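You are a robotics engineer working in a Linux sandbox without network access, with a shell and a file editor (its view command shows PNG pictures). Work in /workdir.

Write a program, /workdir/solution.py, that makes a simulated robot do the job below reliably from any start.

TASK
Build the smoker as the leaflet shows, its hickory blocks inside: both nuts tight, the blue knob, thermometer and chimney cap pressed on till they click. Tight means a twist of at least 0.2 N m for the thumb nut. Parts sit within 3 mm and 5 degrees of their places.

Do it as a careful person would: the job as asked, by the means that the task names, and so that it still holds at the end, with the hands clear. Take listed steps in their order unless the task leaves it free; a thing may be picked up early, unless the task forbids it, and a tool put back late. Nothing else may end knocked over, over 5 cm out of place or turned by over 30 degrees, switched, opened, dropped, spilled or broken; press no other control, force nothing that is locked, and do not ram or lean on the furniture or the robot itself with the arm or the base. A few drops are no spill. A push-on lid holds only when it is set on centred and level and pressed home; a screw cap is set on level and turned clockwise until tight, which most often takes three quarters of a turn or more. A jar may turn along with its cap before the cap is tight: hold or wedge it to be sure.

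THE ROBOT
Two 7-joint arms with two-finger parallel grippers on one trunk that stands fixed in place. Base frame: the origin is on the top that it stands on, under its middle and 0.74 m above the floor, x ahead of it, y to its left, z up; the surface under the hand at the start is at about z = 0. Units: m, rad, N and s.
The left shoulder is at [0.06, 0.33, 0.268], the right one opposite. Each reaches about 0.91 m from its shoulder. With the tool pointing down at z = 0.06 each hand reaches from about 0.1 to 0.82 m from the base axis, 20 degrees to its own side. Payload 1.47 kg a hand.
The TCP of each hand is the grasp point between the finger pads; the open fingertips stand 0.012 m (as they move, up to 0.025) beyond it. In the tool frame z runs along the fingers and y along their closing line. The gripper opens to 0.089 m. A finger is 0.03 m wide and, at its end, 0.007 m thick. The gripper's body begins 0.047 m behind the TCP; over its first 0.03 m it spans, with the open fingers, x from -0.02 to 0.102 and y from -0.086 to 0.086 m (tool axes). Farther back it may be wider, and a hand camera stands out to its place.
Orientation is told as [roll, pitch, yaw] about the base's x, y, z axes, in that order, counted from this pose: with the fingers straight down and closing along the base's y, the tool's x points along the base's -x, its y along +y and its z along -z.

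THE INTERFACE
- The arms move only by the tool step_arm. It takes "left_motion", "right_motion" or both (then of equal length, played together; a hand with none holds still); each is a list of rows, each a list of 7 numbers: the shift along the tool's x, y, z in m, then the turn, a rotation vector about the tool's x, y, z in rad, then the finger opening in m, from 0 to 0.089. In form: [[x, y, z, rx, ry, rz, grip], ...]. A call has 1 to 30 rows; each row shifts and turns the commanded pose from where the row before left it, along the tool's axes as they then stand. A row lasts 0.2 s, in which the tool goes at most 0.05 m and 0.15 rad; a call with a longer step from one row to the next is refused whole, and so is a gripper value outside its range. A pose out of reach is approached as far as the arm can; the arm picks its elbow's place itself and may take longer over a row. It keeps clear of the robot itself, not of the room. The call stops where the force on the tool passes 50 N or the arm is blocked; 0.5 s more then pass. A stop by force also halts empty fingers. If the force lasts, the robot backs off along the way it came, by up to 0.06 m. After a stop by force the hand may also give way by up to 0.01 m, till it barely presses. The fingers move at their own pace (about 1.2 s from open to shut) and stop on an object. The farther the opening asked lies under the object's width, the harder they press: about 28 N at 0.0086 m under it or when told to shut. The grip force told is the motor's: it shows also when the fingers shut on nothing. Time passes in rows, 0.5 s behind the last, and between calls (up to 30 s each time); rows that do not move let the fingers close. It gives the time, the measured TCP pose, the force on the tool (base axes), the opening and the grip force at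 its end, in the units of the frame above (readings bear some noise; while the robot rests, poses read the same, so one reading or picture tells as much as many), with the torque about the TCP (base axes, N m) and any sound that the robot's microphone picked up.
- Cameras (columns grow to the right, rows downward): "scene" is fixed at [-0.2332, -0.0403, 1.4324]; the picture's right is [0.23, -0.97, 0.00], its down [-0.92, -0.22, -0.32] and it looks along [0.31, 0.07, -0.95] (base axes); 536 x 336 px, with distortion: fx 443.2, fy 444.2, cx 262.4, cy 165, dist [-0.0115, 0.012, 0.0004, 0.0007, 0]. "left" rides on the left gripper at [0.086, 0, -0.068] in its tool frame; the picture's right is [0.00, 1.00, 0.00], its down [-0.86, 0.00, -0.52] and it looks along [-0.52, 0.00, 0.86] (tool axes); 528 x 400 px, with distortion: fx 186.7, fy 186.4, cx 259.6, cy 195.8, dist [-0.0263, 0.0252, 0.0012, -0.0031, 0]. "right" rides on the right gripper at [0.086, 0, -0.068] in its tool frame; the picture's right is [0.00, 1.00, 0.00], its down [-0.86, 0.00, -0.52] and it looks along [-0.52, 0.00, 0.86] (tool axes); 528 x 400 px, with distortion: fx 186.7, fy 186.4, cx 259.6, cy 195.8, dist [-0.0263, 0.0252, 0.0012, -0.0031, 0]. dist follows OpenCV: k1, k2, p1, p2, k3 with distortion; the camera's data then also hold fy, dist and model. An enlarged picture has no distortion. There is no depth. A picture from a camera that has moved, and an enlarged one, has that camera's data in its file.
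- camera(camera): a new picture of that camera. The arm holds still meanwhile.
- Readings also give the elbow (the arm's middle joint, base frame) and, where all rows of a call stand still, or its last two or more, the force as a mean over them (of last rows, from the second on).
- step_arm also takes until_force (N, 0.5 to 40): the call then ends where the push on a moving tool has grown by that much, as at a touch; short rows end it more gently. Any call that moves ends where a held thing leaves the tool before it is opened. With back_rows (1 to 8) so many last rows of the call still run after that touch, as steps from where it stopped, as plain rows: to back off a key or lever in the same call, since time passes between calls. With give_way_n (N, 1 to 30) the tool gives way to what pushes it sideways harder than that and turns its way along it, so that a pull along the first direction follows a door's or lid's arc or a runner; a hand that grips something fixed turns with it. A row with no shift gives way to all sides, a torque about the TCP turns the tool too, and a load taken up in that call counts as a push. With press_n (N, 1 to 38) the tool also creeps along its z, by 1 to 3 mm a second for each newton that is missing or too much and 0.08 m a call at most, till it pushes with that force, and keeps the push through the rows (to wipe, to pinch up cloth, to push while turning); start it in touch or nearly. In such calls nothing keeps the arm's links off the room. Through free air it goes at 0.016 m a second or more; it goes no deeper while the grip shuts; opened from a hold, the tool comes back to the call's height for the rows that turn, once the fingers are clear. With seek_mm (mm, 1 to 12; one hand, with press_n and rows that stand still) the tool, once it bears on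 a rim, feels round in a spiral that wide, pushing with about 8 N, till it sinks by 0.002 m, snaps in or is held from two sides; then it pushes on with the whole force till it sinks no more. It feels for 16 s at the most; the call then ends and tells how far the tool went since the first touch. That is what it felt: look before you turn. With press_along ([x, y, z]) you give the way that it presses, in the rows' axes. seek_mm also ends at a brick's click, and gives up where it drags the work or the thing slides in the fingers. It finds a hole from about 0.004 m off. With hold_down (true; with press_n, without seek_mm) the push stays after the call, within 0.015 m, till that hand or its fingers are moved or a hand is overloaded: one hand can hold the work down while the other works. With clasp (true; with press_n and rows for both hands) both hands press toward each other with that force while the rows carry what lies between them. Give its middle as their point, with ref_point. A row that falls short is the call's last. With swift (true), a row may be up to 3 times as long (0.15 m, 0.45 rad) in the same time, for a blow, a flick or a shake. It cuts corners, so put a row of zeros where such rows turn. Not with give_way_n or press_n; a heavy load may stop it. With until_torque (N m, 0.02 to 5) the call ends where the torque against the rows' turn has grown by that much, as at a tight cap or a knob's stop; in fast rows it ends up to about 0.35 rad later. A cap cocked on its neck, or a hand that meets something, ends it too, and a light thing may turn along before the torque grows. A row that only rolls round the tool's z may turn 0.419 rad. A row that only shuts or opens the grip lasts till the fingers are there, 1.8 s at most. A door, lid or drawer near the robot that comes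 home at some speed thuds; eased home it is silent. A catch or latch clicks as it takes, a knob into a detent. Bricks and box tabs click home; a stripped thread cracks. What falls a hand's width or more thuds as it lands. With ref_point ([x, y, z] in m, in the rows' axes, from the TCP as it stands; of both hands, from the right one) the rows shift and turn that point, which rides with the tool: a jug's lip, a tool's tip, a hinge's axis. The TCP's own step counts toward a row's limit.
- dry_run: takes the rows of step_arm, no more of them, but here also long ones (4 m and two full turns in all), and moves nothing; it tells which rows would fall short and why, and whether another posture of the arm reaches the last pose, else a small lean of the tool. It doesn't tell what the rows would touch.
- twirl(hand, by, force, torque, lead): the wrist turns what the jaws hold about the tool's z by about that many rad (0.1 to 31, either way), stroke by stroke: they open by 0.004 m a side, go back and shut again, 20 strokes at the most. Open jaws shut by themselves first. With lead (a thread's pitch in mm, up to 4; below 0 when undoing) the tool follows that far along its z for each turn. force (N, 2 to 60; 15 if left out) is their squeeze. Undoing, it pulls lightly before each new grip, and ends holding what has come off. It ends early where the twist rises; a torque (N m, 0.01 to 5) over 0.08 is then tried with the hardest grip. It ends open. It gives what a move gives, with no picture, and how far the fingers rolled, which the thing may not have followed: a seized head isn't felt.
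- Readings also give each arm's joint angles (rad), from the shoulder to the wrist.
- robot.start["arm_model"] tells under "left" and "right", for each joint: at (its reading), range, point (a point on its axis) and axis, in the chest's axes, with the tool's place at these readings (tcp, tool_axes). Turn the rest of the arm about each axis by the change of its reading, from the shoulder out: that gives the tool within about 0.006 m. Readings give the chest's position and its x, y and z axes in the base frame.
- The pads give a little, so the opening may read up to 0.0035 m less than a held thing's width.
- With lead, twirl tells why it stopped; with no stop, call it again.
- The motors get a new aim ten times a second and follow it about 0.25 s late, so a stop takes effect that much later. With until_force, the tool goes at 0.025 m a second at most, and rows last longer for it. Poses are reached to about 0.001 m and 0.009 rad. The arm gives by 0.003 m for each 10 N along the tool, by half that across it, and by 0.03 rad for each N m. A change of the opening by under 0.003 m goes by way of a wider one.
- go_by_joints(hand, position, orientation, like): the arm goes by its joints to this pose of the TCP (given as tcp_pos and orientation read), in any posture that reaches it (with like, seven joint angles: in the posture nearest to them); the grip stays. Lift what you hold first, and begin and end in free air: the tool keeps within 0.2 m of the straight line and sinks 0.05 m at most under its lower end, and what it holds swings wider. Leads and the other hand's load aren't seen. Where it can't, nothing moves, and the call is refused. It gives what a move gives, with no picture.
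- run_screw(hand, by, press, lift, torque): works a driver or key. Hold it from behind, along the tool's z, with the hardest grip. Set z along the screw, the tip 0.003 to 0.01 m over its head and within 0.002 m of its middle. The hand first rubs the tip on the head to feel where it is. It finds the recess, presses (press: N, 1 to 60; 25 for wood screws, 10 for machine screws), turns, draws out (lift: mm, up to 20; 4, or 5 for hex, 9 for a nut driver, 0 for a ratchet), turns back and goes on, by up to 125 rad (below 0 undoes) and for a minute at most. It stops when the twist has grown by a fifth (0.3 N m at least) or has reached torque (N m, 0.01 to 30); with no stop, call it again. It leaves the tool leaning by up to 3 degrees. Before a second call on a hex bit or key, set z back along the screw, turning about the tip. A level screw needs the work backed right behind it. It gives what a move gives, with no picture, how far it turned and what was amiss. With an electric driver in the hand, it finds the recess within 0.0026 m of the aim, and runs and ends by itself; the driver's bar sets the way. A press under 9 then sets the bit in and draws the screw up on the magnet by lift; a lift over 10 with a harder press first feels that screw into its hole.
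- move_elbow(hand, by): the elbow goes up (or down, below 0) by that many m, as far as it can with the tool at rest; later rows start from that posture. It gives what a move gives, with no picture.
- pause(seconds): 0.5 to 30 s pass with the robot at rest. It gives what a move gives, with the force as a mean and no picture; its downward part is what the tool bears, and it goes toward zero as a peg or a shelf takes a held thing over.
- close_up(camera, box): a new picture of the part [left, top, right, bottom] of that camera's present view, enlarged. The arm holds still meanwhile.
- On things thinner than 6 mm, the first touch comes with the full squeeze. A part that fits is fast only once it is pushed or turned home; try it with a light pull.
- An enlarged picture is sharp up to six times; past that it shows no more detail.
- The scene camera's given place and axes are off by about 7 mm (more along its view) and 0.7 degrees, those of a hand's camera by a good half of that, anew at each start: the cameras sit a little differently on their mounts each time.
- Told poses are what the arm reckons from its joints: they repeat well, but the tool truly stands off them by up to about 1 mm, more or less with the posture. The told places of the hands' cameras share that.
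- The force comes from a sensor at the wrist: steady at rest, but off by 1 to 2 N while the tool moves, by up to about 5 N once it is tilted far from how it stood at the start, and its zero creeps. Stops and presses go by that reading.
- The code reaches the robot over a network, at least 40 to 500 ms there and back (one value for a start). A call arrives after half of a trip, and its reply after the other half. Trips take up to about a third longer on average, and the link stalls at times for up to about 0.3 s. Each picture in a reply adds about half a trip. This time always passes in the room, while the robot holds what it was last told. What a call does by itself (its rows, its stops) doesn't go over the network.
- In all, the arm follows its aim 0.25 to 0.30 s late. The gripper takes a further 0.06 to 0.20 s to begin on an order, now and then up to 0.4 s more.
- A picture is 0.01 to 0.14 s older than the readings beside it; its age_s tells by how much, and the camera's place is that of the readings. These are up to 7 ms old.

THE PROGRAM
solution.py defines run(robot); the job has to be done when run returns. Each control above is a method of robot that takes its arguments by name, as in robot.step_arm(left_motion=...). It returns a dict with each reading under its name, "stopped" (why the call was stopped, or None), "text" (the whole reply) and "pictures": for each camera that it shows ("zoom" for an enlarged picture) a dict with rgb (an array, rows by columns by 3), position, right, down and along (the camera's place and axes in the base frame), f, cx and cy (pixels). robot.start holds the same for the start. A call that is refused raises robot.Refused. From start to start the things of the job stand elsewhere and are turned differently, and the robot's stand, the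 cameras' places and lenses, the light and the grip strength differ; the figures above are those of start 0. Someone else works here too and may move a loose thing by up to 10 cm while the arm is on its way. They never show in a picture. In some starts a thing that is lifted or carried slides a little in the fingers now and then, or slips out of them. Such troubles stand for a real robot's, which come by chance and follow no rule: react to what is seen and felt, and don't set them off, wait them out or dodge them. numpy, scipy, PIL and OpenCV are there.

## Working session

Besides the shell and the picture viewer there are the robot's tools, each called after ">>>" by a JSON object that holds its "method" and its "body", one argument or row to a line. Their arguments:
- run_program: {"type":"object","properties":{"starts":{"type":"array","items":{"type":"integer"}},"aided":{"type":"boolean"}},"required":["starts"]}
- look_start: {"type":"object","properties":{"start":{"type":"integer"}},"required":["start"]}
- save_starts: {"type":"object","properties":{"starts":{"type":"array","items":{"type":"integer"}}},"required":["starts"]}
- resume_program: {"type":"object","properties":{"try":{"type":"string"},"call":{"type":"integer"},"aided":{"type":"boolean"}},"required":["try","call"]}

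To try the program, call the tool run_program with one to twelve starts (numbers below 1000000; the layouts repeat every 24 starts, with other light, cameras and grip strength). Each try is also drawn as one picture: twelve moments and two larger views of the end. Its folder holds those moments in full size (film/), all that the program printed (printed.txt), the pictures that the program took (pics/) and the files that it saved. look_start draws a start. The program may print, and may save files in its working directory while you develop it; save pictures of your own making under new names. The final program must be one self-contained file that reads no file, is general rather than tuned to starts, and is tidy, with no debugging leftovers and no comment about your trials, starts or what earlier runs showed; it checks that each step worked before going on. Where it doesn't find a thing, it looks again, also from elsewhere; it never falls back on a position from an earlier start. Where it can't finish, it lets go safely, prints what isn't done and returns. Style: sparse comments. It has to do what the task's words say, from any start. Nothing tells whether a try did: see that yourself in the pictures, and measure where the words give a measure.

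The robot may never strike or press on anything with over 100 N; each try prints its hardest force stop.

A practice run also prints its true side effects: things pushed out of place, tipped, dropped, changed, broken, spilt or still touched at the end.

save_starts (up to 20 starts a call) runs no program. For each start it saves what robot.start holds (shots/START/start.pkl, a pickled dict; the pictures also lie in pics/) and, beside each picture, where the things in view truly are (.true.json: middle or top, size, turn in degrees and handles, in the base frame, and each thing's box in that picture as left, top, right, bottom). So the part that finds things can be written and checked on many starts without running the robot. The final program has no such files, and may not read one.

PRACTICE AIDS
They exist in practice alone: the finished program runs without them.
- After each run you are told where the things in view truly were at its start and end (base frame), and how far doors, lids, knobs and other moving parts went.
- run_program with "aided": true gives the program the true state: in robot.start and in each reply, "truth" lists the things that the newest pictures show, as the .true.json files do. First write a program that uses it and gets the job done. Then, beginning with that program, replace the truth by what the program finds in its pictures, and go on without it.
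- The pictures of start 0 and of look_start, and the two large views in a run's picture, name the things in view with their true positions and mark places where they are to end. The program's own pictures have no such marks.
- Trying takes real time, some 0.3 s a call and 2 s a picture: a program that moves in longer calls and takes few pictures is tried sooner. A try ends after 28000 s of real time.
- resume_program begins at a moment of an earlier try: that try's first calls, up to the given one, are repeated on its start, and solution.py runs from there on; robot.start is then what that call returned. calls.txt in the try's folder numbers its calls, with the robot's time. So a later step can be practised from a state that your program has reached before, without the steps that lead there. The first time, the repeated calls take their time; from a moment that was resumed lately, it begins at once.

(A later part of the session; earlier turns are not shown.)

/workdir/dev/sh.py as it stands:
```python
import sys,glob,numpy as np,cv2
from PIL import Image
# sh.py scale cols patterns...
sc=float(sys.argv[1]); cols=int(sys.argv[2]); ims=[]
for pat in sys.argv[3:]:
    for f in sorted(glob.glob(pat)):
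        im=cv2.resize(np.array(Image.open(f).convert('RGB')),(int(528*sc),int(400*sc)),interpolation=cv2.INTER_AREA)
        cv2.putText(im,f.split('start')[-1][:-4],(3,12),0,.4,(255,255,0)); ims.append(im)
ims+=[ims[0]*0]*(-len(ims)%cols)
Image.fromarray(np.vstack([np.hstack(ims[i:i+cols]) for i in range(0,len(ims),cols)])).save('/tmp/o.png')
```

>>> {"method": "run_program", "body": {
  "starts": [120,122,125,127,128,129,130,131,132,134,136,139]
}}

```text
start 120: the program ran to its end; ended at 1109 s after 468 calls; force stops 0; side effects: none; picture: runs/031_start120/film.png
truly, at the start (base frame, m): smoker firebox middle [0.288, 0.025, 0.024], turned -90.0 degrees; wood pan middle [0.419, -0.105, 0.009], turned -94.0 degrees; hickory block middle [0.281, 0.172, 0.014], turned 176.0 degrees; hickory block middle [0.24, -0.163, 0.014], turned -173.0 degrees; hickory block middle [0.086, -0.135, 0.014], turned 155.0 degrees; hickory block middle [0.468, 0.096, 0.014], turned -44.0 degrees; smoker body middle [0.355, -0.289, 0.035], turned 12.0 degrees; drip pan middle [0.513, -0.075, 0.015], turned -90.0 degrees; half grate middle [0.437, 0.366, 0.012], turned -178.0 degrees; half grate middle [0.463, 0.228, 0.012], turned -38.0 degrees; smoker lid middle [0.282, 0.332, 0.033], turned -97.0 degrees; handle spacer middle [0.083, 0.226, 0.01], turned 60.0 degrees; handle spacer middle [0.063, 0.15, 0.01], turned 124.0 degrees; wooden handle bar middle [0.623, -0.21, 0.006], turned 131.0 degrees; chimney pipe middle [0.419, 0.013, 0.028], turned -25.0 degrees; thumb nut middle [0.544, 0.339, 0.008], turned -179.0 degrees
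truly, at the end (base frame, m): smoker firebox middle [0.288, 0.025, 0.024], turned -90.0 degrees; hickory block middle [0.312, 0.07, 0.032], turned -89.0 degrees; hickory block middle [0.311, 0.038, 0.032], turned -91.0 degrees; smoker body middle [0.309, 0.025, 0.075], turned -90.0 degrees; drip pan middle [0.309, 0.026, 0.073], turned -90.0 degrees; half grate middle [0.31, -0.017, 0.102], turned -90.0 degrees; half grate middle [0.31, 0.068, 0.102], turned -90.0 degrees; smoker lid middle [0.309, 0.024, 0.136], turned -90.0 degrees; handle spacer middle [0.309, -0.011, 0.132], turned 57.0 degrees; handle spacer middle [0.309, 0.059, 0.132], turned -97.0 degrees; wooden handle bar middle [0.309, 0.025, 0.148], turned -90.0 degrees; chimney pipe middle [0.345, -0.04, 0.15], turned -56.0 degrees; thumb nut middle [0.309, 0.059, 0.161], turned 63.0 degrees; thumb nut middle [0.309, -0.011, 0.161], turned -125.0 degrees; chimney cap middle [0.345, -0.04, 0.185], turned -73.0 degrees; dial thermometer middle [0.273, 0.084, 0.132], turned -144.0 degrees
The smoker is built.

start 122: the program ran to its end; ended at 1082 s after 481 calls; force stops 0; side effects: none; picture: runs/031_start122/film.png
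truly, at the start (base frame, m): smoker firebox middle [0.276, 0.104, 0.024], turned -91.0 degrees; wood pan middle [0.411, 0.046, 0.009], turned -88.0 degrees; hickory block middle [0.124, -0.187, 0.014], turned -140.0 degrees; hickory block middle [0.3, -0.222, 0.014], turned -145.0 degrees; hickory block middle [0.339, -0.111, 0.014], turned -169.0 degrees; hickory block middle [0.319, -0.028, 0.014], turned -77.0 degrees; smoker body middle [0.49, -0.196, 0.035], turned -169.0 degrees; drip pan middle [0.513, 0.023, 0.015], turned -85.0 degrees; half grate middle [0.446, 0.463, 0.012], turned -95.0 degrees; half grate middle [0.489, 0.355, 0.012], turned 93.0 degrees; smoker lid middle [0.249, 0.411, 0.033], turned -83.0 degrees; handle spacer middle [0.259, -0.039, 0.01], turned -87.0 degrees; handle spacer middle [0.374, 0.227, 0.01], turned 145.0 degrees; chimney pipe middle [0.43, 0.209, 0.028], turned -33.0 degrees; thumb nut middle [0.453, 0.149, 0.008], turned 121.0 degrees; chimney cap middle [0.37, 0.283, 0.015], turned -170.0 degrees
truly, at the end (base frame, m): smoker firebox middle [0.276, 0.104, 0.024], turned -91.0 degrees; wood pan middle [0.297, 0.104, 0.023], turned -91.0 degrees; smoker body middle [0.298, 0.103, 0.075], turned -91.0 degrees; drip pan middle [0.298, 0.104, 0.073], turned -91.0 degrees; half grate middle [0.299, 0.061, 0.102], turned -91.0 degrees; half grate middle [0.299, 0.145, 0.102], turned 89.0 degrees; smoker lid middle [0.298, 0.103, 0.136], turned -91.0 degrees; handle spacer middle [0.298, 0.068, 0.132], turned -68.0 degrees; handle spacer middle [0.298, 0.138, 0.132], turned 99.0 degrees; wooden handle bar middle [0.297, 0.103, 0.148], turned 89.0 degrees; chimney pipe middle [0.333, 0.038, 0.15], turned -63.0 degrees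; thumb nut middle [0.298, 0.138, 0.161], turned 131.0 degrees; thumb nut middle [0.297, 0.068, 0.161], turned 104.0 degrees; chimney cap middle [0.333, 0.038, 0.185], turned 159.0 degrees; dial thermometer middle [0.262, 0.163, 0.132], turned 34.0 degrees; air knob middle [0.21, 0.105, 0.03], turned -177.0 degrees
The smoker is built.

start 125: the program ran to its end; ended at 1411 s after 544 calls; force stops 0; side effects: none; picture: runs/031_start125/film.png
truly, at the start (base frame, m): smoker firebox middle [0.296, 0.018, 0.024], turned -90.0 degrees; wood pan middle [0.44, -0.069, 0.009], turned -90.0 degrees; hickory block middle [0.262, -0.226, 0.014], turned 33.0 degrees; hickory block middle [0.358, -0.123, 0.014], turned -129.0 degrees; hickory block middle [0.264, 0.168, 0.014], turned 68.0 degrees; hickory block middle [0.13, 0.051, 0.014], turned -79.0 degrees; smoker body middle [0.552, -0.24, 0.035], turned 3.0 degrees; drip pan middle [0.513, -0.075, 0.015], turned -90.0 degrees; half grate middle [0.474, 0.413, 0.012], turned 53.0 degrees; half grate middle [0.478, 0.278, 0.012], turned 84.0 degrees; smoker lid middle [0.254, 0.356, 0.033], turned 95.0 degrees; handle spacer middle [0.226, 0.224, 0.01], turned -99.0 degrees; handle spacer middle [0.279, -0.159, 0.01], turned 98.0 degrees; wooden handle bar middle [0.258, -0.329, 0.006], turned -17.0 degrees; chimney pipe middle [0.453, 0.057, 0.028], turned 105.0 degrees; thumb nut middle [0.176, -0.036, 0.008], turned 20.0 degrees
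truly, at the end (base frame, m): smoker firebox middle [0.296, 0.018, 0.024], turned -90.0 degrees; wood pan middle [0.318, 0.017, 0.023], turned -90.0 degrees; hickory block middle [0.32, 0.032, 0.032], turned -91.0 degrees; smoker body middle [0.318, 0.019, 0.075], turned -89.0 degrees; drip pan middle [0.318, 0.018, 0.073], turned -89.0 degrees; half grate middle [0.318, -0.023, 0.102], turned 90.0 degrees; half grate middle [0.319, 0.06, 0.102], turned 91.0 degrees; smoker lid middle [0.318, 0.018, 0.136], turned -89.0 degrees; handle spacer middle [0.318, -0.017, 0.132], turned -128.0 degrees; handle spacer middle [0.317, 0.053, 0.132], turned 113.0 degrees; wooden handle bar middle [0.318, 0.018, 0.148], turned 90.0 degrees; chimney pipe middle [0.354, -0.046, 0.15], turned 76.0 degrees; thumb nut middle [0.318, 0.053, 0.161], turned -55.0 degrees; thumb nut middle [0.318, -0.017, 0.161], turned 65.0 degrees; chimney cap middle [0.354, -0.046, 0.185], turned 9.0 degrees; dial thermometer middle [0.281, 0.078, 0.132], turned -51.0 degrees
the grate slipped out of the fingers
the grate slipped out of the fingers
The smoker is built.

start 127: the program ran to its end; ended at 1185 s after 556 calls; force stops 0; side effects: none; picture: runs/031_start127/film.png
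truly, at the start (base frame, m): smoker firebox middle [0.288, 0.125, 0.024], turned -90.0 degrees; wood pan middle [0.421, 0.014, 0.009], turned -96.0 degrees; hickory block middle [0.181, -0.213, 0.014], turned 117.0 degrees; hickory block middle [0.278, -0.039, 0.014], turned 158.0 degrees; hickory block middle [0.188, -0.095, 0.014], turned 50.0 degrees; hickory block middle [0.295, 0.252, 0.014], turned -113.0 degrees; smoker body middle [0.498, -0.171, 0.035], turned 99.0 degrees; drip pan middle [0.505, 0.02, 0.015], turned -92.0 degrees; half grate middle [0.413, 0.485, 0.012], turned -89.0 degrees; half grate middle [0.431, 0.351, 0.012], turned -93.0 degrees; smoker lid middle [0.269, 0.436, 0.033], turned 93.0 degrees; handle spacer middle [0.585, 0.429, 0.01], turned -89.0 degrees; handle spacer middle [0.425, 0.138, 0.01], turned 156.0 degrees; wooden handle bar middle [0.319, -0.165, 0.006], turned 48.0 degrees; chimney pipe middle [0.478, 0.218, 0.028], turned -86.0 degrees; thumb nut middle [0.108, 0.044, 0.008], turned 60.0 degrees
truly, at the end (base frame, m): smoker firebox middle [0.288, 0.125, 0.024], turned -90.0 degrees; wood pan middle [0.31, 0.126, 0.023], turned -90.0 degrees; hickory block middle [0.31, 0.172, 0.032], turned -90.0 degrees; smoker body middle [0.31, 0.126, 0.075], turned 90.0 degrees; drip pan middle [0.311, 0.126, 0.073], turned -90.0 degrees; half grate middle [0.311, 0.083, 0.102], turned -90.0 degrees; half grate middle [0.311, 0.167, 0.102], turned -90.0 degrees; smoker lid middle [0.309, 0.127, 0.136], turned -90.0 degrees; handle spacer middle [0.31, 0.091, 0.132], turned 145.0 degrees; handle spacer middle [0.31, 0.162, 0.132], turned 126.0 degrees; wooden handle bar middle [0.31, 0.127, 0.148], turned 90.0 degrees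; chimney pipe middle [0.346, 0.062, 0.15], turned -116.0 degrees; thumb nut middle [0.31, 0.092, 0.161], turned -32.0 degrees; thumb nut middle [0.309, 0.162, 0.161], turned 64.0 degrees; chimney cap middle [0.346, 0.062, 0.185], turned 149.0 degrees; dial thermometer middle [0.273, 0.187, 0.133], turned 33.0 degrees
the wood pan slipped out of the fingers
the left arm was stopped: stopped in row 2 (left hand): the force on the tool changed by as much as was asked; the commanded pose now lies on the row's line, as far along as the tool got
the lid slipped out of the fingers
The smoker is built.

start 128: the program ran to its end; ended at 986 s after 457 calls; force stops 0; side effects: none; picture: runs/031_start128/film.png
truly, at the start (base frame, m): smoker firebox middle [0.288, 0.325, 0.024], turned -90.0 degrees; wood pan middle [0.418, 0.28, 0.009], turned 90.0 degrees; hickory block middle [0.106, 0.148, 0.014], turned -139.0 degrees; hickory block middle [0.597, 0.03, 0.014], turned -71.0 degrees; hickory block middle [0.264, 0.014, 0.014], turned -75.0 degrees; hickory block middle [0.127, 0.028, 0.014], turned -15.0 degrees; smoker body middle [0.42, 0.022, 0.035], turned -92.0 degrees; drip pan middle [0.491, 0.228, 0.015], turned -91.0 degrees; half grate middle [0.394, 0.667, 0.012], turned -82.0 degrees; half grate middle [0.419, 0.496, 0.012], turned -92.0 degrees; smoker lid middle [0.172, 0.626, 0.033], turned 7.0 degrees; handle spacer middle [0.401, 0.392, 0.01], turned -120.0 degrees; handle spacer middle [0.524, 0.372, 0.01], turned 143.0 degrees; wooden handle bar middle [0.33, -0.011, 0.006], turned -91.0 degrees; chimney pipe middle [0.083, 0.466, 0.028], turned 158.0 degrees; thumb nut middle [0.447, 0.414, 0.008], turned -110.0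 degrees
truly, at the end (base frame, m): smoker firebox middle [0.288, 0.325, 0.024], turned -90.0 degrees; wood pan middle [0.31, 0.326, 0.023], turned 90.0 degrees; hickory block middle [0.31, 0.281, 0.032], turned 90.0 degrees; smoker body middle [0.309, 0.326, 0.075], turned -90.0 degrees; drip pan middle [0.309, 0.326, 0.073], turned -90.0 degrees; half grate middle [0.31, 0.284, 0.102], turned -90.0 degrees; half grate middle [0.309, 0.368, 0.102], turned -90.0 degrees; smoker lid middle [0.309, 0.327, 0.136], turned -90.0 degrees; handle spacer middle [0.309, 0.361, 0.132], turned -114.0 degrees; handle spacer middle [0.309, 0.291, 0.132], turned -37.0 degrees; wooden handle bar middle [0.309, 0.326, 0.148], turned -90.0 degrees; chimney pipe middle [0.345, 0.264, 0.15], turned 68.0 degrees; thumb nut middle [0.308, 0.362, 0.161], turned -61.0 degrees; thumb nut middle [0.309, 0.292, 0.161], turned 41.0 degrees; chimney cap middle [0.345, 0.264, 0.185], turned -96.0 degrees; dial thermometer middle [0.272, 0.386, 0.132], turned -15.0 degrees
The smoker is built.

start 129: the program ran to its end; ended at 1056 s after 480 calls; force stops 0; side effects: none; picture: runs/031_start129/film.png
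truly, at the start (base frame, m): smoker firebox middle [0.292, 0.241, 0.024], turned -90.0 degrees; wood pan middle [0.43, 0.135, 0.009], turned -90.0 degrees; hickory block middle [0.222, -0.048, 0.014], turned -124.0 degrees; hickory block middle [0.267, 0.015, 0.014], turned -31.0 degrees; hickory block middle [0.14, 0.09, 0.014], turned -73.0 degrees; hickory block middle [0.261, 0.085, 0.014], turned 52.0 degrees; smoker body middle [0.406, -0.081, 0.035], turned -91.0 degrees; drip pan middle [0.506, 0.116, 0.015], turned -89.0 degrees; half grate middle [0.43, 0.569, 0.012], turned -77.0 degrees; half grate middle [0.387, 0.441, 0.012], turned -106.0 degrees; smoker lid middle [0.203, 0.559, 0.033], turned 161.0 degrees; handle spacer middle [0.187, 0.393, 0.01], turned 26.0 degrees; wooden handle bar middle [0.362, 0.081, 0.006], turned -104.0 degrees; chimney pipe middle [0.493, 0.376, 0.028], turned 143.0 degrees; thumb nut middle [0.519, 0.468, 0.008], turned 49.0 degrees; thumb nut middle [0.231, 0.381, 0.008], turned 84.0 degrees
truly, at the end (base frame, m): smoker firebox middle [0.292, 0.241, 0.024], turned -90.0 degrees; wood pan middle [0.314, 0.242, 0.023], turned -90.0 degrees; smoker body middle [0.314, 0.242, 0.075], turned 90.0 degrees; drip pan middle [0.314, 0.243, 0.073], turned -90.0 degrees; half grate middle [0.314, 0.2, 0.102], turned -91.0 degrees; half grate middle [0.314, 0.284, 0.102], turned -90.0 degrees; smoker lid middle [0.313, 0.242, 0.136], turned -90.0 degrees; handle spacer middle [0.314, 0.277, 0.132], turned 7.0 degrees; wooden handle bar middle [0.313, 0.242, 0.148], turned -90.0 degrees; chimney pipe middle [0.348, 0.177, 0.15], turned 82.0 degrees; thumb nut middle [0.313, 0.207, 0.161], turned 142.0 degrees; thumb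 nut middle [0.313, 0.277, 0.161], turned -31.0 degrees; chimney cap middle [0.348, 0.177, 0.185], turned -49.0 degrees; dial thermometer middle [0.277, 0.302, 0.132], turned -113.0 degrees; air knob middle [0.226, 0.242, 0.03], turned 74.0 degrees; green baby pepper middle [0.41, -0.31, 0.026], turned -159.0 degrees
The smoker is built.

start 130: the program ran to its end; ended at 1165 s after 479 calls; force stops 0; side effects: none; picture: runs/031_start130/film.png
truly, at the start (base frame, m): smoker firebox middle [0.272, 0.074, 0.024], turned -105.0 degrees; wood pan middle [0.433, -0.085, 0.009], turned -89.0 degrees; hickory block middle [0.09, -0.169, 0.014], turned -64.0 degrees; hickory block middle [0.165, -0.126, 0.014], turned 41.0 degrees; hickory block middle [0.305, -0.068, 0.014], turned 107.0 degrees; hickory block middle [0.473, 0.054, 0.014], turned -21.0 degrees; smoker body middle [0.432, -0.275, 0.035], turned -86.0 degrees; drip pan middle [0.513, -0.082, 0.015], turned -92.0 degrees; half grate middle [0.425, 0.36, 0.012], turned -90.0 degrees; half grate middle [0.486, 0.241, 0.012], turned 178.0 degrees; smoker lid middle [0.244, 0.301, 0.033], turned -156.0 degrees; handle spacer middle [0.424, 0.013, 0.01], turned 139.0 degrees; handle spacer middle [0.127, 0.163, 0.01], turned -20.0 degrees; wooden handle bar middle [0.207, -0.213, 0.006], turned -55.0 degrees; chimney pipe middle [0.424, 0.139, 0.028], turned 41.0 degrees; thumb nut middle [0.42, 0.073, 0.008], turned -71.0 degrees
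truly, at the end (base frame, m): smoker firebox middle [0.272, 0.074, 0.024], turned -105.0 degrees; wood pan middle [0.294, 0.069, 0.023], turned -105.0 degrees; hickory block middle [0.291, 0.054, 0.032], turned 75.0 degrees; hickory block middle [0.306, 0.112, 0.032], turned 75.0 degrees; hickory block middle [0.299, 0.084, 0.032], turned -105.0 degrees; smoker body middle [0.293, 0.069, 0.075], turned -104.0 degrees; drip pan middle [0.294, 0.069, 0.073], turned -104.0 degrees; half grate middle [0.283, 0.027, 0.102], turned -104.0 degrees; half grate middle [0.305, 0.109, 0.102], turned -104.0 degrees; smoker lid middle [0.294, 0.068, 0.136], turned -104.0 degrees; handle spacer middle [0.303, 0.102, 0.132], turned 155.0 degrees; wooden handle bar middle [0.294, 0.068, 0.148], turned -104.0 degrees; chimney pipe middle [0.314, -0.002, 0.15], turned 12.0 degrees; thumb nut middle [0.303, 0.102, 0.161], turned -152.0 degrees; thumb nut middle [0.286, 0.034, 0.161], turned -138.0 degrees; chimney cap middle [0.314, -0.002, 0.185], turned -1.0 degrees
The smoker is built.

start 131: the program ran to its end; ended at 1340 s after 544 calls; force stops 0; side effects: none; picture: runs/031_start131/film.png
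truly, at the start (base frame, m): smoker firebox middle [0.299, 0.146, 0.024], turned -91.0 degrees; wood pan middle [0.43, 0.035, 0.009], turned -90.0 degrees; hickory block middle [0.081, 0.036, 0.014], turned -76.0 degrees; hickory block middle [0.335, -0.009, 0.014], turned 166.0 degrees; hickory block middle [0.137, -0.024, 0.014], turned 133.0 degrees; hickory block middle [0.094, 0.162, 0.014], turned -160.0 degrees; smoker body middle [0.562, -0.196, 0.035], turned -171.0 degrees; drip pan middle [0.513, 0.025, 0.015], turned -90.0 degrees; half grate middle [0.508, 0.483, 0.012], turned 129.0 degrees; half grate middle [0.484, 0.341, 0.012], turned -103.0 degrees; smoker lid middle [0.261, 0.401, 0.033], turned -91.0 degrees; handle spacer middle [0.517, 0.243, 0.01], turned -18.0 degrees; wooden handle bar middle [0.304, -0.127, 0.006], turned -75.0 degrees; chimney pipe middle [0.237, -0.01, 0.028], turned -30.0 degrees; thumb nut middle [0.137, 0.413, 0.008], turned 119.0 degrees; thumb nut middle [0.362, 0.372, 0.008], turned 48.0 degrees
truly, at the end (base frame, m): smoker firebox middle [0.299, 0.146, 0.024], turned -91.0 degrees; wood pan middle [0.32, 0.145, 0.023], turned -91.0 degrees; smoker body middle [0.321, 0.147, 0.075], turned -91.0 degrees; drip pan middle [0.321, 0.146, 0.073], turned -91.0 degrees; half grate middle [0.321, 0.105, 0.102], turned -91.0 degrees; half grate middle [0.323, 0.188, 0.102], turned 89.0 degrees; smoker lid middle [0.32, 0.147, 0.136], turned -91.0 degrees; handle spacer middle [0.321, 0.182, 0.132], turned 171.0 degrees; handle spacer middle [0.32, 0.112, 0.132], turned 85.0 degrees; wooden handle bar middle [0.32, 0.147, 0.148], turned -91.0 degrees; chimney pipe middle [0.355, 0.082, 0.15], turned -16.0 degrees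; thumb nut middle [0.32, 0.112, 0.161], turned -50.0 degrees; thumb nut middle [0.321, 0.182, 0.161], turned -85.0 degrees; chimney cap middle [0.355, 0.082, 0.185], turned 122.0 degrees; dial thermometer middle [0.285, 0.208, 0.133], turned 143.0 degrees; air knob middle [0.232, 0.148, 0.03], turned 68.0 degrees
the fingers missed the block
the grate slipped out of the fingers
The smoker is built.

start 132: the program ran to its end; ended at 1248 s after 484 calls; force stops 0; side effects: none; picture: runs/031_start132/film.png
truly, at the start (base frame, m): smoker firebox middle [0.299, 0.04, 0.024], turned -89.0 degrees; wood pan middle [0.437, -0.095, 0.009], turned -88.0 degrees; hickory block middle [0.242, -0.344, 0.014], turned 47.0 degrees; hickory block middle [0.083, -0.189, 0.014], turned -144.0 degrees; hickory block middle [0.219, -0.119, 0.014], turned -95.0 degrees; hickory block middle [0.561, -0.257, 0.014], turned 15.0 degrees; smoker body middle [0.415, -0.288, 0.035], turned -88.0 degrees; drip pan middle [0.521, -0.088, 0.015], turned -91.0 degrees; half grate middle [0.443, 0.38, 0.012], turned -161.0 degrees; half grate middle [0.482, 0.238, 0.012], turned 9.0 degrees; smoker lid middle [0.27, 0.321, 0.033], turned -89.0 degrees; handle spacer middle [0.416, 0.078, 0.01], turned 58.0 degrees; handle spacer middle [0.43, 0.148, 0.01], turned -44.0 degrees; wooden handle bar middle [0.291, -0.276, 0.006], turned 2.0 degrees; chimney pipe middle [0.381, 0.259, 0.028], turned 152.0 degrees; thumb nut middle [0.174, 0.227, 0.008], turned -169.0 degrees
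truly, at the end (base frame, m): smoker firebox middle [0.299, 0.04, 0.024], turned -89.0 degrees; wood pan middle [0.32, 0.04, 0.023], turned -88.0 degrees; hickory block middle [0.321, 0.025, 0.032], turned -88.0 degrees; smoker body middle [0.32, 0.041, 0.075], turned -89.0 degrees; drip pan middle [0.321, 0.04, 0.073], turned -89.0 degrees; half grate middle [0.322, -0.001, 0.102], turned -89.0 degrees; half grate middle [0.321, 0.082, 0.102], turned 91.0 degrees; smoker lid middle [0.32, 0.04, 0.136], turned -89.0 degrees; handle spacer middle [0.32, 0.075, 0.132], turned 22.0 degrees; handle spacer middle [0.321, 0.004, 0.132], turned -66.0 degrees; wooden handle bar middle [0.321, 0.041, 0.148], turned -89.0 degrees; chimney pipe middle [0.358, -0.024, 0.15], turned 123.0 degrees; thumb nut middle [0.321, 0.005, 0.161], turned 71.0 degrees; thumb nut middle [0.319, 0.075, 0.161], turned -21.0 degrees; chimney cap middle [0.358, -0.024, 0.185], turned -109.0 degrees; dial thermometer middle [0.283, 0.099, 0.132], turned -61.0 degrees
The smoker is built.

start 134: the program ran to its end; ended at 1555 s after 700 calls; force stops 0; side effects: none; picture: runs/031_start134/film.png
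truly, at the start (base frame, m): smoker firebox middle [0.288, 0.025, 0.024], turned -90.0 degrees; wood pan middle [0.431, -0.078, 0.009], turned -94.0 degrees; hickory block middle [0.203, -0.122, 0.014], turned -109.0 degrees; hickory block middle [0.11, -0.221, 0.014], turned 103.0 degrees; hickory block middle [0.139, 0.092, 0.014], turned 156.0 degrees; hickory block middle [0.351, -0.159, 0.014], turned -93.0 degrees; smoker body middle [0.528, -0.271, 0.035], turned 7.0 degrees; drip pan middle [0.517, -0.102, 0.015], turned -82.0 degrees; half grate middle [0.443, 0.408, 0.012], turned 45.0 degrees; half grate middle [0.464, 0.274, 0.012], turned -101.0 degrees; smoker lid middle [0.268, 0.308, 0.033], turned -86.0 degrees; handle spacer middle [0.13, 0.218, 0.01], turned 61.0 degrees; handle spacer middle [0.087, 0.046, 0.01], turned 167.0 degrees; wooden handle bar middle [0.198, -0.337, 0.006], turned -28.0 degrees; chimney pipe middle [0.147, 0.275, 0.028], turned 171.0 degrees; thumb nut middle [0.274, 0.151, 0.008], turned -110.0 degrees
truly, at the end (base frame, m): smoker firebox middle [0.288, 0.025, 0.024], turned -90.0 degrees; wood pan middle [0.31, 0.024, 0.023], turned -90.0 degrees; hickory block middle [0.31, 0.07, 0.032], turned 90.0 degrees; hickory block middle [0.31, 0.008, 0.032], turned -90.0 degrees; smoker body middle [0.309, 0.026, 0.075], turned 90.0 degrees; drip pan middle [0.309, 0.025, 0.073], turned -90.0 degrees; half grate middle [0.31, -0.016, 0.102], turned 90.0 degrees; half grate middle [0.309, 0.067, 0.102], turned -90.0 degrees; smoker lid middle [0.309, 0.025, 0.136], turned -90.0 degrees; handle spacer middle [0.309, 0.06, 0.132], turned 68.0 degrees; handle spacer middle [0.308, -0.01, 0.132], turned 52.0 degrees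; wooden handle bar middle [0.308, 0.026, 0.148], turned 91.0 degrees; chimney pipe middle [0.345, -0.038, 0.15], turned -137.0 degrees; thumb nut middle [0.309, -0.01, 0.161], turned 85.0 degrees; thumb nut middle [0.309, 0.06, 0.161], turned 86.0 degrees; chimney cap middle [0.345, -0.038, 0.185], turned -117.0 degrees
the spacer slipped out of the fingers
the pipe slipped out of the fingers
the pipe slipped out of the fingers
The smoker is built.

start 136: the program ran to its end; ended at 1403 s after 610 calls; force stops 0; side effects: none; picture: runs/031_start136/film.png
truly, at the start (base frame, m): smoker firebox middle [0.295, 0.023, 0.024], turned -94.0 degrees; wood pan middle [0.43, -0.065, 0.009], turned -90.0 degrees; hickory block middle [0.229, -0.243, 0.014], turned 137.0 degrees; hickory block middle [0.294, -0.307, 0.014], turned -83.0 degrees; hickory block middle [0.317, -0.114, 0.014], turned -86.0 degrees; hickory block middle [0.108, 0.134, 0.014], turned 138.0 degrees; smoker body middle [0.426, -0.261, 0.035], turned -91.0 degrees; drip pan middle [0.505, -0.059, 0.015], turned -93.0 degrees; half grate middle [0.519, 0.381, 0.012], turned 93.0 degrees; half grate middle [0.452, 0.272, 0.012], turned 82.0 degrees; smoker lid middle [0.212, 0.321, 0.033], turned -89.0 degrees; handle spacer middle [0.382, 0.389, 0.01], turned 108.0 degrees; handle spacer middle [0.115, -0.017, 0.01], turned 179.0 degrees; wooden handle bar middle [0.065, -0.163, 0.006], turned -66.0 degrees; chimney pipe middle [0.443, 0.153, 0.028], turned 4.0 degrees; thumb nut middle [0.112, 0.216, 0.008], turned -158.0 degrees
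truly, at the end (base frame, m): smoker firebox middle [0.295, 0.023, 0.024], turned -94.0 degrees; wood pan middle [0.317, 0.023, 0.023], turned -94.0 degrees; hickory block middle [0.32, 0.068, 0.032], turned -94.0 degrees; smoker body middle [0.316, 0.023, 0.075], turned -94.0 degrees; drip pan middle [0.316, 0.023, 0.073], turned -94.0 degrees; half grate middle [0.314, -0.019, 0.102], turned 86.0 degrees; half grate middle [0.319, 0.064, 0.102], turned 86.0 degrees; smoker lid middle [0.316, 0.022, 0.136], turned -94.0 degrees; handle spacer middle [0.314, -0.014, 0.132], turned 109.0 degrees; handle spacer middle [0.319, 0.057, 0.132], turned 175.0 degrees; wooden handle bar middle [0.317, 0.022, 0.148], turned 86.0 degrees; chimney pipe middle [0.348, -0.044, 0.15], turned -30.0 degrees; thumb nut middle [0.314, -0.013, 0.161], turned 94.0 degrees; thumb nut middle [0.319, 0.057, 0.161], turned 126.0 degrees; chimney cap middle [0.348, -0.044, 0.185], turned -137.0 degrees; dial thermometer middle [0.284, 0.084, 0.132], turned -155.0 degrees
the fingers missed the knob
the right hand did not get to the block
The smoker is built.

start 139: the program ran to its end; ended at 1028 s after 472 calls; force stops 0; side effects: none; picture: runs/031_start139/film.png
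truly, at the start (base frame, m): smoker firebox middle [0.299, 0.033, 0.024], turned -89.0 degrees; wood pan middle [0.439, -0.025, 0.009], turned 92.0 degrees; hickory block middle [0.297, -0.149, 0.014], turned -44.0 degrees; hickory block middle [0.229, -0.108, 0.014], turned -67.0 degrees; hickory block middle [0.113, -0.113, 0.014], turned -80.0 degrees; hickory block middle [0.107, 0.07, 0.014], turned -173.0 degrees; smoker body middle [0.528, -0.276, 0.035], turned 147.0 degrees; drip pan middle [0.525, -0.075, 0.015], turned -89.0 degrees; half grate middle [0.46, 0.365, 0.012], turned 94.0 degrees; half grate middle [0.458, 0.204, 0.012], turned 54.0 degrees; smoker lid middle [0.268, 0.332, 0.033], turned -98.0 degrees; handle spacer middle [0.082, 0.123, 0.01], turned 157.0 degrees; handle spacer middle [0.083, 0.218, 0.01], turned -161.0 degrees; wooden handle bar middle [0.302, -0.248, 0.006], turned 9.0 degrees; chimney pipe middle [0.283, 0.164, 0.028], turned 84.0 degrees; thumb nut middle [0.145, -0.032, 0.008], turned 27.0 degrees
truly, at the end (base frame, m): smoker firebox middle [0.299, 0.033, 0.024], turned -89.0 degrees; wood pan middle [0.32, 0.035, 0.023], turned 90.0 degrees; smoker body middle [0.32, 0.033, 0.075], turned 90.0 degrees; drip pan middle [0.32, 0.033, 0.073], turned -90.0 degrees; half grate middle [0.322, -0.008, 0.102], turned 90.0 degrees; half grate middle [0.321, 0.075, 0.102], turned 90.0 degrees; smoker lid middle [0.32, 0.034, 0.136], turned -89.0 degrees; handle spacer middle [0.319, 0.069, 0.132], turned -157.0 degrees; handle spacer middle [0.32, -0.001, 0.132], turned -145.0 degrees; wooden handle bar middle [0.32, 0.034, 0.148], turned -89.0 degrees; chimney pipe middle [0.356, -0.03, 0.15], turned -6.0 degrees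; thumb nut middle [0.32, -0.001, 0.161], turned 2.0 degrees; thumb nut middle [0.319, 0.069, 0.161], turned 176.0 degrees; chimney cap middle [0.356, -0.03, 0.185], turned 160.0 degrees; dial thermometer middle [0.283, 0.093, 0.132], turned -107.0 degrees; air knob middle [0.233, 0.033, 0.03], turned 132.0 degrees
the right hand did not get to the spacer
The smoker is built.
```

```bash
cd /workdir; cp -r src dev/src_031; dev/lg 031_start127 1 2 | cut -c1-230; echo; grep -h -B4 -A3 'did not get' runs/031_start136/log.txt runs/031_start139/log.txt | cut -c1-420; python3 dev/sum.py 031 | tail -30 | cut -c1-200
```

```text
 STEP 1
 PLAN wood pan [0.422, 0.013] right lean 10 w 0.054 direct 0.105 2.838
 fit005_smoker_firebox [ 0.4 -0.2 0. 0. 0. -2.7] sup 0.671 0.702 [ 310.6 125.1 -1572. ]
 fit006_measure_wood_pan [ 0.1 -0.4 0. 0. 0. 2.6] sup 0.862 col 0.013
 gripped 54.0 [-0.1 -0.3 -0.2]
 fit007_load_wood_pan [-0.23 0.19 0.04 0. 0. 1.22] sup 0.785 y 0.122
 TROUBLE the wood pan slipped out of the fingers [] [420.6 9.3 123.6]
 search body 1.18 drip pan 1.50 bar 1.31 pipe 1.55 cap 1.33 spacer 1.50 block 1.35 block 1.11 | rest spacer 0.91 drip pan 0.89 drip pan 0.89 block 0.7
 fallen 1.41 (420 14 9) 0 | 0.93 (428 44 9) 0 | 0.89 (412 -15 9) 0 | 0.68 (436 73 9) 0 | 0.66 (509 30 13) 0 | 0.65 (509 10 13) 0
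 CLOSE close009_wood_pan [420.3 14.3 9.3] tilt 0.261 sup 0.728 hue 0.035 3 [(0, 390), (0, 391)]
 PLAN wood pan [0.42, 0.014] left lean -10 w 0.054 direct 0.976 2.831
 fit010_smoker_firebox [-0.17 -0.56 0. 0. 0. -0.61] sup 0.649 0.679 [ 310. 125.3 -1572.6]
 fit011_measure_wood_pan [ 0.3 -0.25 0. 0. 0. 1.49] sup 0.818 col 0.027
 gripped 54.0 [0.1 0.3 0.7]
 fit012_load_wood_pan [-0.1 0.3 -0. -0. 0. -2.5] sup 0.75 y -0.192
 fit013_load_wood_pan [ 0.1 0. -0.1 0. -4. -0. ] sup 0.796 y -0.192
 fit014_smoker_firebox [0.21 0.17 0. 0. 0. 0.51] sup 0.598 0.645 [ 310.2 125.1 -1572.1]
 touch 5 [ 0.68 0.44 0.08 -0. -2. -1.24] [0.4 0.2 1. ] [': F']
 fit015_load_wood_pan [ 0. 0. -0. 0. -2.1 -0. ] sup 0.796 y -0.192
 fit016_measure_wood_pan [0.3 0.01 0. 0. 0. 1.19] sup 0.765 col 0.118
 STEP 2

[259 465 1019] fallen 0.86 (108 136 12) 90 | 0.84 (107 135 14) 0 | 0.78 (238 -550 22) 90 | 0.78 (320 -550 22) 90 | 0.77 (229 -550 22) 90 | 0.77 (241 -558 12) 90
[267 517 1076] CLOSE close032_block [107.4 134.4  13.4] tilt 0.915 sup 0.598 hue 0.003 3 [(88, 45), (88, 43), (1, 95), (1, 95), (91, 60), (92, 43)]
[267 517 1077] PLAN block [0.107, 0.135] right lean 0 w 0.044 direct 1.412 3.021
[268 522 1082] not reached right [0.11 0.13 0.11] it fell short
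[268 522 1082] TROUBLE the right hand did not get to the block [] [108.3 135.9 157.6]
[268 522 1083] PLAN block [0.107, 0.135] left lean -10 w 0.044 direct 1.085 3.035
[268 522 1083] make way right 0.015 0.27 [ 0.46 -0.33  0.32]
[272 530 1093]   fit033_measure_block [ 1.  -2.5  0.   0.   0.   0.7] sup 0.657 col 0.017
--
[300 466 1048] STEP 11
[300 466 1053] PLAN spacer [0.083, 0.123] right lean 0 w 0.018 direct 1.12 2.184
[300 466 1054] make way left 0.208 0.225 [0.41 0.33 0.32]
[303 475 1061] not reached right [0.08 0.12 0.1 ] it fell short
[303 475 1061] TROUBLE the right hand did not get to the spacer [] [ 87.2  86.1 193.2]
[303 475 1064] PLAN spacer [0.083, 0.123] left lean -10 w 0.018 direct 0.72 2.225
[303 475 1064] make way right 0.014 0.27 [ 0.46 -0.33  0.32]
[308 486 1075]   fit071_measure_spacer [0.04 0.21 0.   0.   0.   0.  ] sup 0.814 col 0.06
031_start120 BUILT | knob: t10 s(-0.5,-0.4,-0)* t-0 | b2: t2 | sp1: t32 s(1.9,2.5,-1) t-1 | sp2: t46 s(4.0,-0.2,-4) t-4 | n1: t13 s(2.2,1.9,6) t6 w14.992 w14.992 w8.639T | n2: t13 s(3.2,2.0,5) t4 w14.
031_start122 BUILT | b1: t10 s(2.1,1.6,-0) t0 | sp2: t33 s(1.8,-0.5,1) t1 | n1: t8 w14.992 w14.992 w7.714T | n2: RELAY t1 t8 w14.992 w14.992 w8.203T | therm: t6 p8:5 p16:-0* | cap: t2 p8:1*
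031_start125 BUILT | b2: t10 s(1.3,-1.4,0) t0 | g2: !the grate slipped out of the fingers! RELAY t-0 !the grate slipped out of the fingers! t3 SLID(-1,28) | sp1: t34 s(0.5,-0.8,2) t2 | n1: t8 w14.992 
031_start127 BUILT | wpan: !the wood pan slipped out of the fingers! t0 | b2: !the left arm was stopped: stopped in row 2 (le! SLID(-2,-26) t1 | lid: !the lid slipped out of the fingers! SLID(-6,-17) 
031_start128 BUILT | sp1: t32 s(1.8,0.2,0) t0 | n1: t8 w14.992 w14.992 w8.395T | n2: t8 w14.992 w14.992 w8.116T | therm: t6 p8:5 p16:0* | cap: t2 p8:1*
031_start129 BUILT | n1: RELAY t0 t8 w14.992 w14.992 w7.208T | n2: t8 w14.992 w14.992 w8.029T | therm: t5 p8:4 p16:-0* | cap: t2 p8:1*
031_start130 BUILT | body: t5 SLID(-2,-4) s(-1.0,0.2,-2) t-1 | lid: SLID(0,227) t0 | n1: RELAY t0 t8 w14.992 w14.992 w8.325T | n2: t14 s(-0.8,-2.8,8) t8 w14.992 w14.992 w7.435T | therm: t7 s(0.2,0.1,1
031_start131 BUILT | b1: !the fingers missed the block! t0 | b4: RELAY t0 t0 | g1: !the grate slipped out of the fingers! t0 | sp2: t33 s(0.9,-0.5,0) t0 | n1: t8 w14.992 w14.992 w7.854T | n2: RELAY t1
031_start132 BUILT | b1: t10 s(5.5,3.0,0) t0 | sp1: t47 s(2.5,0.6,1) t1 | sp2: t32 s(-0.2,0.3,0) t0 | bar: t12 s(2.0,-0.7,-2) t-2 | n1: t8 w14.992 w14.992 w8.552T | n2: RELAY t1 t13 s(0.9,4.1,8) t8 w1
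031_start134 BUILT | body: t2 | sp1: !the spacer slipped out of the fingers! RELAY t-0 t2 | sp2: t32 s(0.8,2.6,0) t0 | n1: RELAY t0 t8 w14.992 w14.992 w7.732T | n2: t13 s(1.8,2.4,7) t7 w14.992 w14.992
031_start136 BUILT | knob: !the fingers missed the knob! t1* | b4: !the right hand did not get to the block! t-0 | g1: t0 SLID(2,23) | g2: t-0 SLID(1,19) | lid: t2 SLID(1,-63) t3 SLID(-10,-227) SLID(1
031_start139 BUILT | knob: t10 s(-1.8,-0.8,-0)* t-0 | b2: t10 s(3.6,-0.8,-0) t-0 | b3: t10 s(4.2,3.9,-0) t-0 | g2: t20 s(-0.1,-0.2,0) t0 | sp1: !the right hand did not get to the spacer! t1 | n1: t8 w
```

```bash
cd /workdir && dev/lg 031_start127 3 4 | cut -c1-200 | head -8; echo; dev/lg 031_start136 5 6 | cut -c1-260 | head -8; grep -m3 search runs/031_start136/log.txt | cut -c1-520; echo;  dev/lg 031_start136 10 11 | cut -c1-200; echo; dev/lg 031_start130 10 11 | cut -c1-200
```

```text
 STEP 3
 PLAN block [0.278, -0.039] left lean 0 w 0.044 direct 0.067 2.75
 fit022_measure_block [-0.2 -0.4 0. 0. 0. -7.9] sup 0.704 col 0.016
 TROUBLE the left arm was stopped: : the force on the tool changed by as much as was asked; the commanded pose now lies on the row's line, as far alon
 search bar 1.30 thermometer 1.46 nut 1.65 nut 1.31 spacer 1.57 | rest | missing ['block']
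 fallen 1.45 (257 -88 14) 0 | 1.22 (256 -88 12) 90 | 0.65 (264 -81 22) 90 | 0.62 (95 71 12) 90 | 0.58 (266 -76 22) 90 | 0.58 (413 184 12) 90
 CLOSE close024_block [257.3 -88. 13.8] tilt 0.709 sup 0.663 hue 0.001 3 [(1, 99), (1, 99), (90, 44), (86, 52), (89, -8), (91, -13), (89, -8), (91, -1
 PLAN block [0.257, -0.088] right lean 0 w 0.044 direct 0.127 2.923

 STEP 5
 search body 1.47 drip pan 1.29 grate 1.26 grate 1.08 bar 1.03 pipe 1.33 thermometer 1.31 cap 1.33 nut 1.13 nut 1.09 spacer 1.29 spacer 1.15 | rest sp
 fallen 0.86 (108 136 12) 90 | 0.84 (107 135 14) 0 | 0.78 (238 -550 22) 90 | 0.78 (320 -550 22) 90 | 0.77 (229 -550 22) 90 | 0.77 (241 -558 12) 90
 CLOSE close032_block [107.4 134.4 13.4] tilt 0.915 sup 0.598 hue 0.003 3 [(88, 45), (88, 43), (1, 95), (1, 95), (91, 60), (92, 43)]
 PLAN block [0.107, 0.135] right lean 0 w 0.044 direct 1.412 3.021
 not reached right [0.11 0.13 0.11] it fell short
 TROUBLE the right hand did not get to the block [] [108.3 135.9 157.6]
 PLAN block [0.107, 0.135] left lean -10 w 0.044 direct 1.085 3.035
[28 32 59] search firebox 0.90 body 1.25 lid 0.99 drip pan 1.08 wood pan 1.03 | rest drip pan 0.78 | missing ['grate', 'bar', 'pipe', 'thermometer', 'cap', 'knob', 'nut', 'spacer', 'block']
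[54 129 452] search firebox 1.11 body 1.42 lid 0.92 drip pan 1.19 wood pan 1.25 grate 1.23 grate 1.13 bar 1.10 pipe 1.34 thermometer 1.30 cap 1.31 knob 1.33 nut 1.24 nut 1.10 spacer 1.26 spacer 1.14 block 1.33 block 1.13 block 1.02 | rest  | missing ['block']
[83 187 555] search body 1.48 drip pan 1.20 wood pan 1.21 grate 1.28 grate 1.00 bar 1.06 pipe 1.26 thermometer 1.30 cap 1.26 knob 1.33 nut 1.23 nut 1.03 spacer 1.28 spacer 1.19 block 1.41 block 1.08 block 1.13 | rest bar 0.70 | missing ['block']

 STEP 10
 PLAN lid [0.208, 0.323] left lean -20 w 0.078 direct 1.034 0.538
 fit066_smoker_body [0.42 0.18 0. 0. 0. 0.1 ] sup 0.63 0.675 [ 316.6 23.7 -1642. ]
 fit067_measure_lid [-0.6 -1.6 0. 0. 0. -2.8] sup 0.455 col 0.006
 gripped 78.0 [0. 0.4 1.4]
 fit068_load_lid [ -1.6 -1.4 0.5 0. 0. -12.7] sup 0.43 y -1.873
 fit069_load_lid [ 0. -1.5 -4.7 -83.6 -1.3 0.2] sup 0.36 y -1.873
 fit070_smoker_body [-0.49 0.31 0. 0. 0. -1.94] sup 0.516 0.552 [ 316.9 24.2 -1643.9]
 touch 5 [-0.1 -0.1 2.4 -2. 1.8 2.6] [ 0.7 0.4 -2.3] [': F']
 SLID [ 0. -0.9 0.6 -62.7 -1. 0.2] 39.375 -14.68 25.764
 fit071_load_lid [ 0. -0.9 0.6 -62.7 -1. 0.2] sup 0.373 y -1.876
 fit072_load_lid [ -0. 3. -0.4 -25.4 -0.4 0.1] sup 0.404 y -1.876
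 fit073_smoker_body [ 0.34 -0.16 0. 0. 0. 1.83] sup 0.585 0.628 [ 316.7 23.8 -1642.1]
 touch 5 [-0.5 0.1 2.7 -1.7 1. -0.7] [ 0.8 0.4 -2.6] [': F']
 SLID [ 0.1 -5.6 -9.5 -227. -3.5 0.6] 39.375 -18.739 19.894
 fit074_load_lid [ 0.1 -5.6 -9.5 -227. -3.5 0.6] sup 0.359 y -1.838
 SLID [ -0.1 5.3 10.6 175.6 2.7 -0.5] 39.375 2.375 25.918
 fit075_load_lid [ -0.1 5.3 10.6 175.6 2.7 -0.5] sup 0.376 y -1.881
 fit076_smoker_body [-0.2 -0.1 0. 0. 0. -2. ] sup 0.678 0.789 [ 316.6 24. -1644.1]
 touch 5 [-0.4 -1.1 -0.8 -1.1 2. -2.7] [ 0.9 0.3 -2.4] [': F']
 fit077_load_lid [ 0. -0.9 0.9 -10.3 -0.2 0. ] sup 0.352 y -1.881
 fit078_measure_lid [ 1.2 0.2 0. 0. 0. 12.7] sup 0.577 col 0.001
 STEP 11

 STEP 10
 PLAN lid [0.244, 0.302] right lean -10 w 0.078 direct 1.49 0.592
 fit061_smoker_body [-1.1 0.3 0. 0. 0. 2.4] sup 0.746 0.811 [ 294.6 69.1 -1826.7]
 fit062_measure_lid [-0.3 -1.4 0. 0. 0. 3.9] sup 0.694 col 0.017
 gripped 77.9 [ 1. -0.3 1.3]
 fit063_load_lid [-0.21 0.61 -0.11 -0. 0. 0.1 ] sup 0.534 y -0.019
 SLID [ 0. 6.9 0.4 227.3 -0.1 -0.4] 83.855 -37.965 82.137
 fit064_load_lid [ 0. 6.9 0.4 227.3 -0.1 -0.4] sup 0.56 y -0.019
 fit065_smoker_body [-0.02 -0.03 0. 0. 0. 0.14] sup 0.715 0.762 [ 294.5 69.1 -1826.6]
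 touch 5 [-0.1 -0.3 0.2 -1.7 -3.8 0.3] [ 0.8 0.1 -2. ] [': F']
 fit066_load_lid [-0. -0.6 -0.3 -9. 0. 0. ] sup 0.537 y -0.019
 fit067_measure_lid [ 0. -0.4 0. 0. 0. 2.4] sup 0.593 col 0.008
 STEP 11
```

```bash
cd /workdir/runs/031_start136 && grep calibration log.txt | cut -c1-200; python3 ../../dev/sh.py 1 3 fit06[6-9]*.jpg fit07[1478]*.jpg ../031_start130/fit063*.jpg
```

```text
[36 51 192] calibration right firebox [ 1.7  1.3 -1.   0.4  6.5 -5.2] [  317.3    22.3     0.     -0.     -0.  -1638.7] [0.67 0.65 0.6  0.72]
[45 90 348] calibration left firebox [-3.2 -3.2 -7.2 -2.8  3.5 -4.4] [  316.1    24.6     0.     -0.     -0.  -1643. ] [0.56 0.5  0.59 0.57]
[54 129 418] calibration left wood pan [-2.6 -2.7 -7.2 -0.6  1.4 -5.3] [ 428.8  -62.4    0.     0.     0.  1566.8] [0.68 0.69 0.72 0.71]
```

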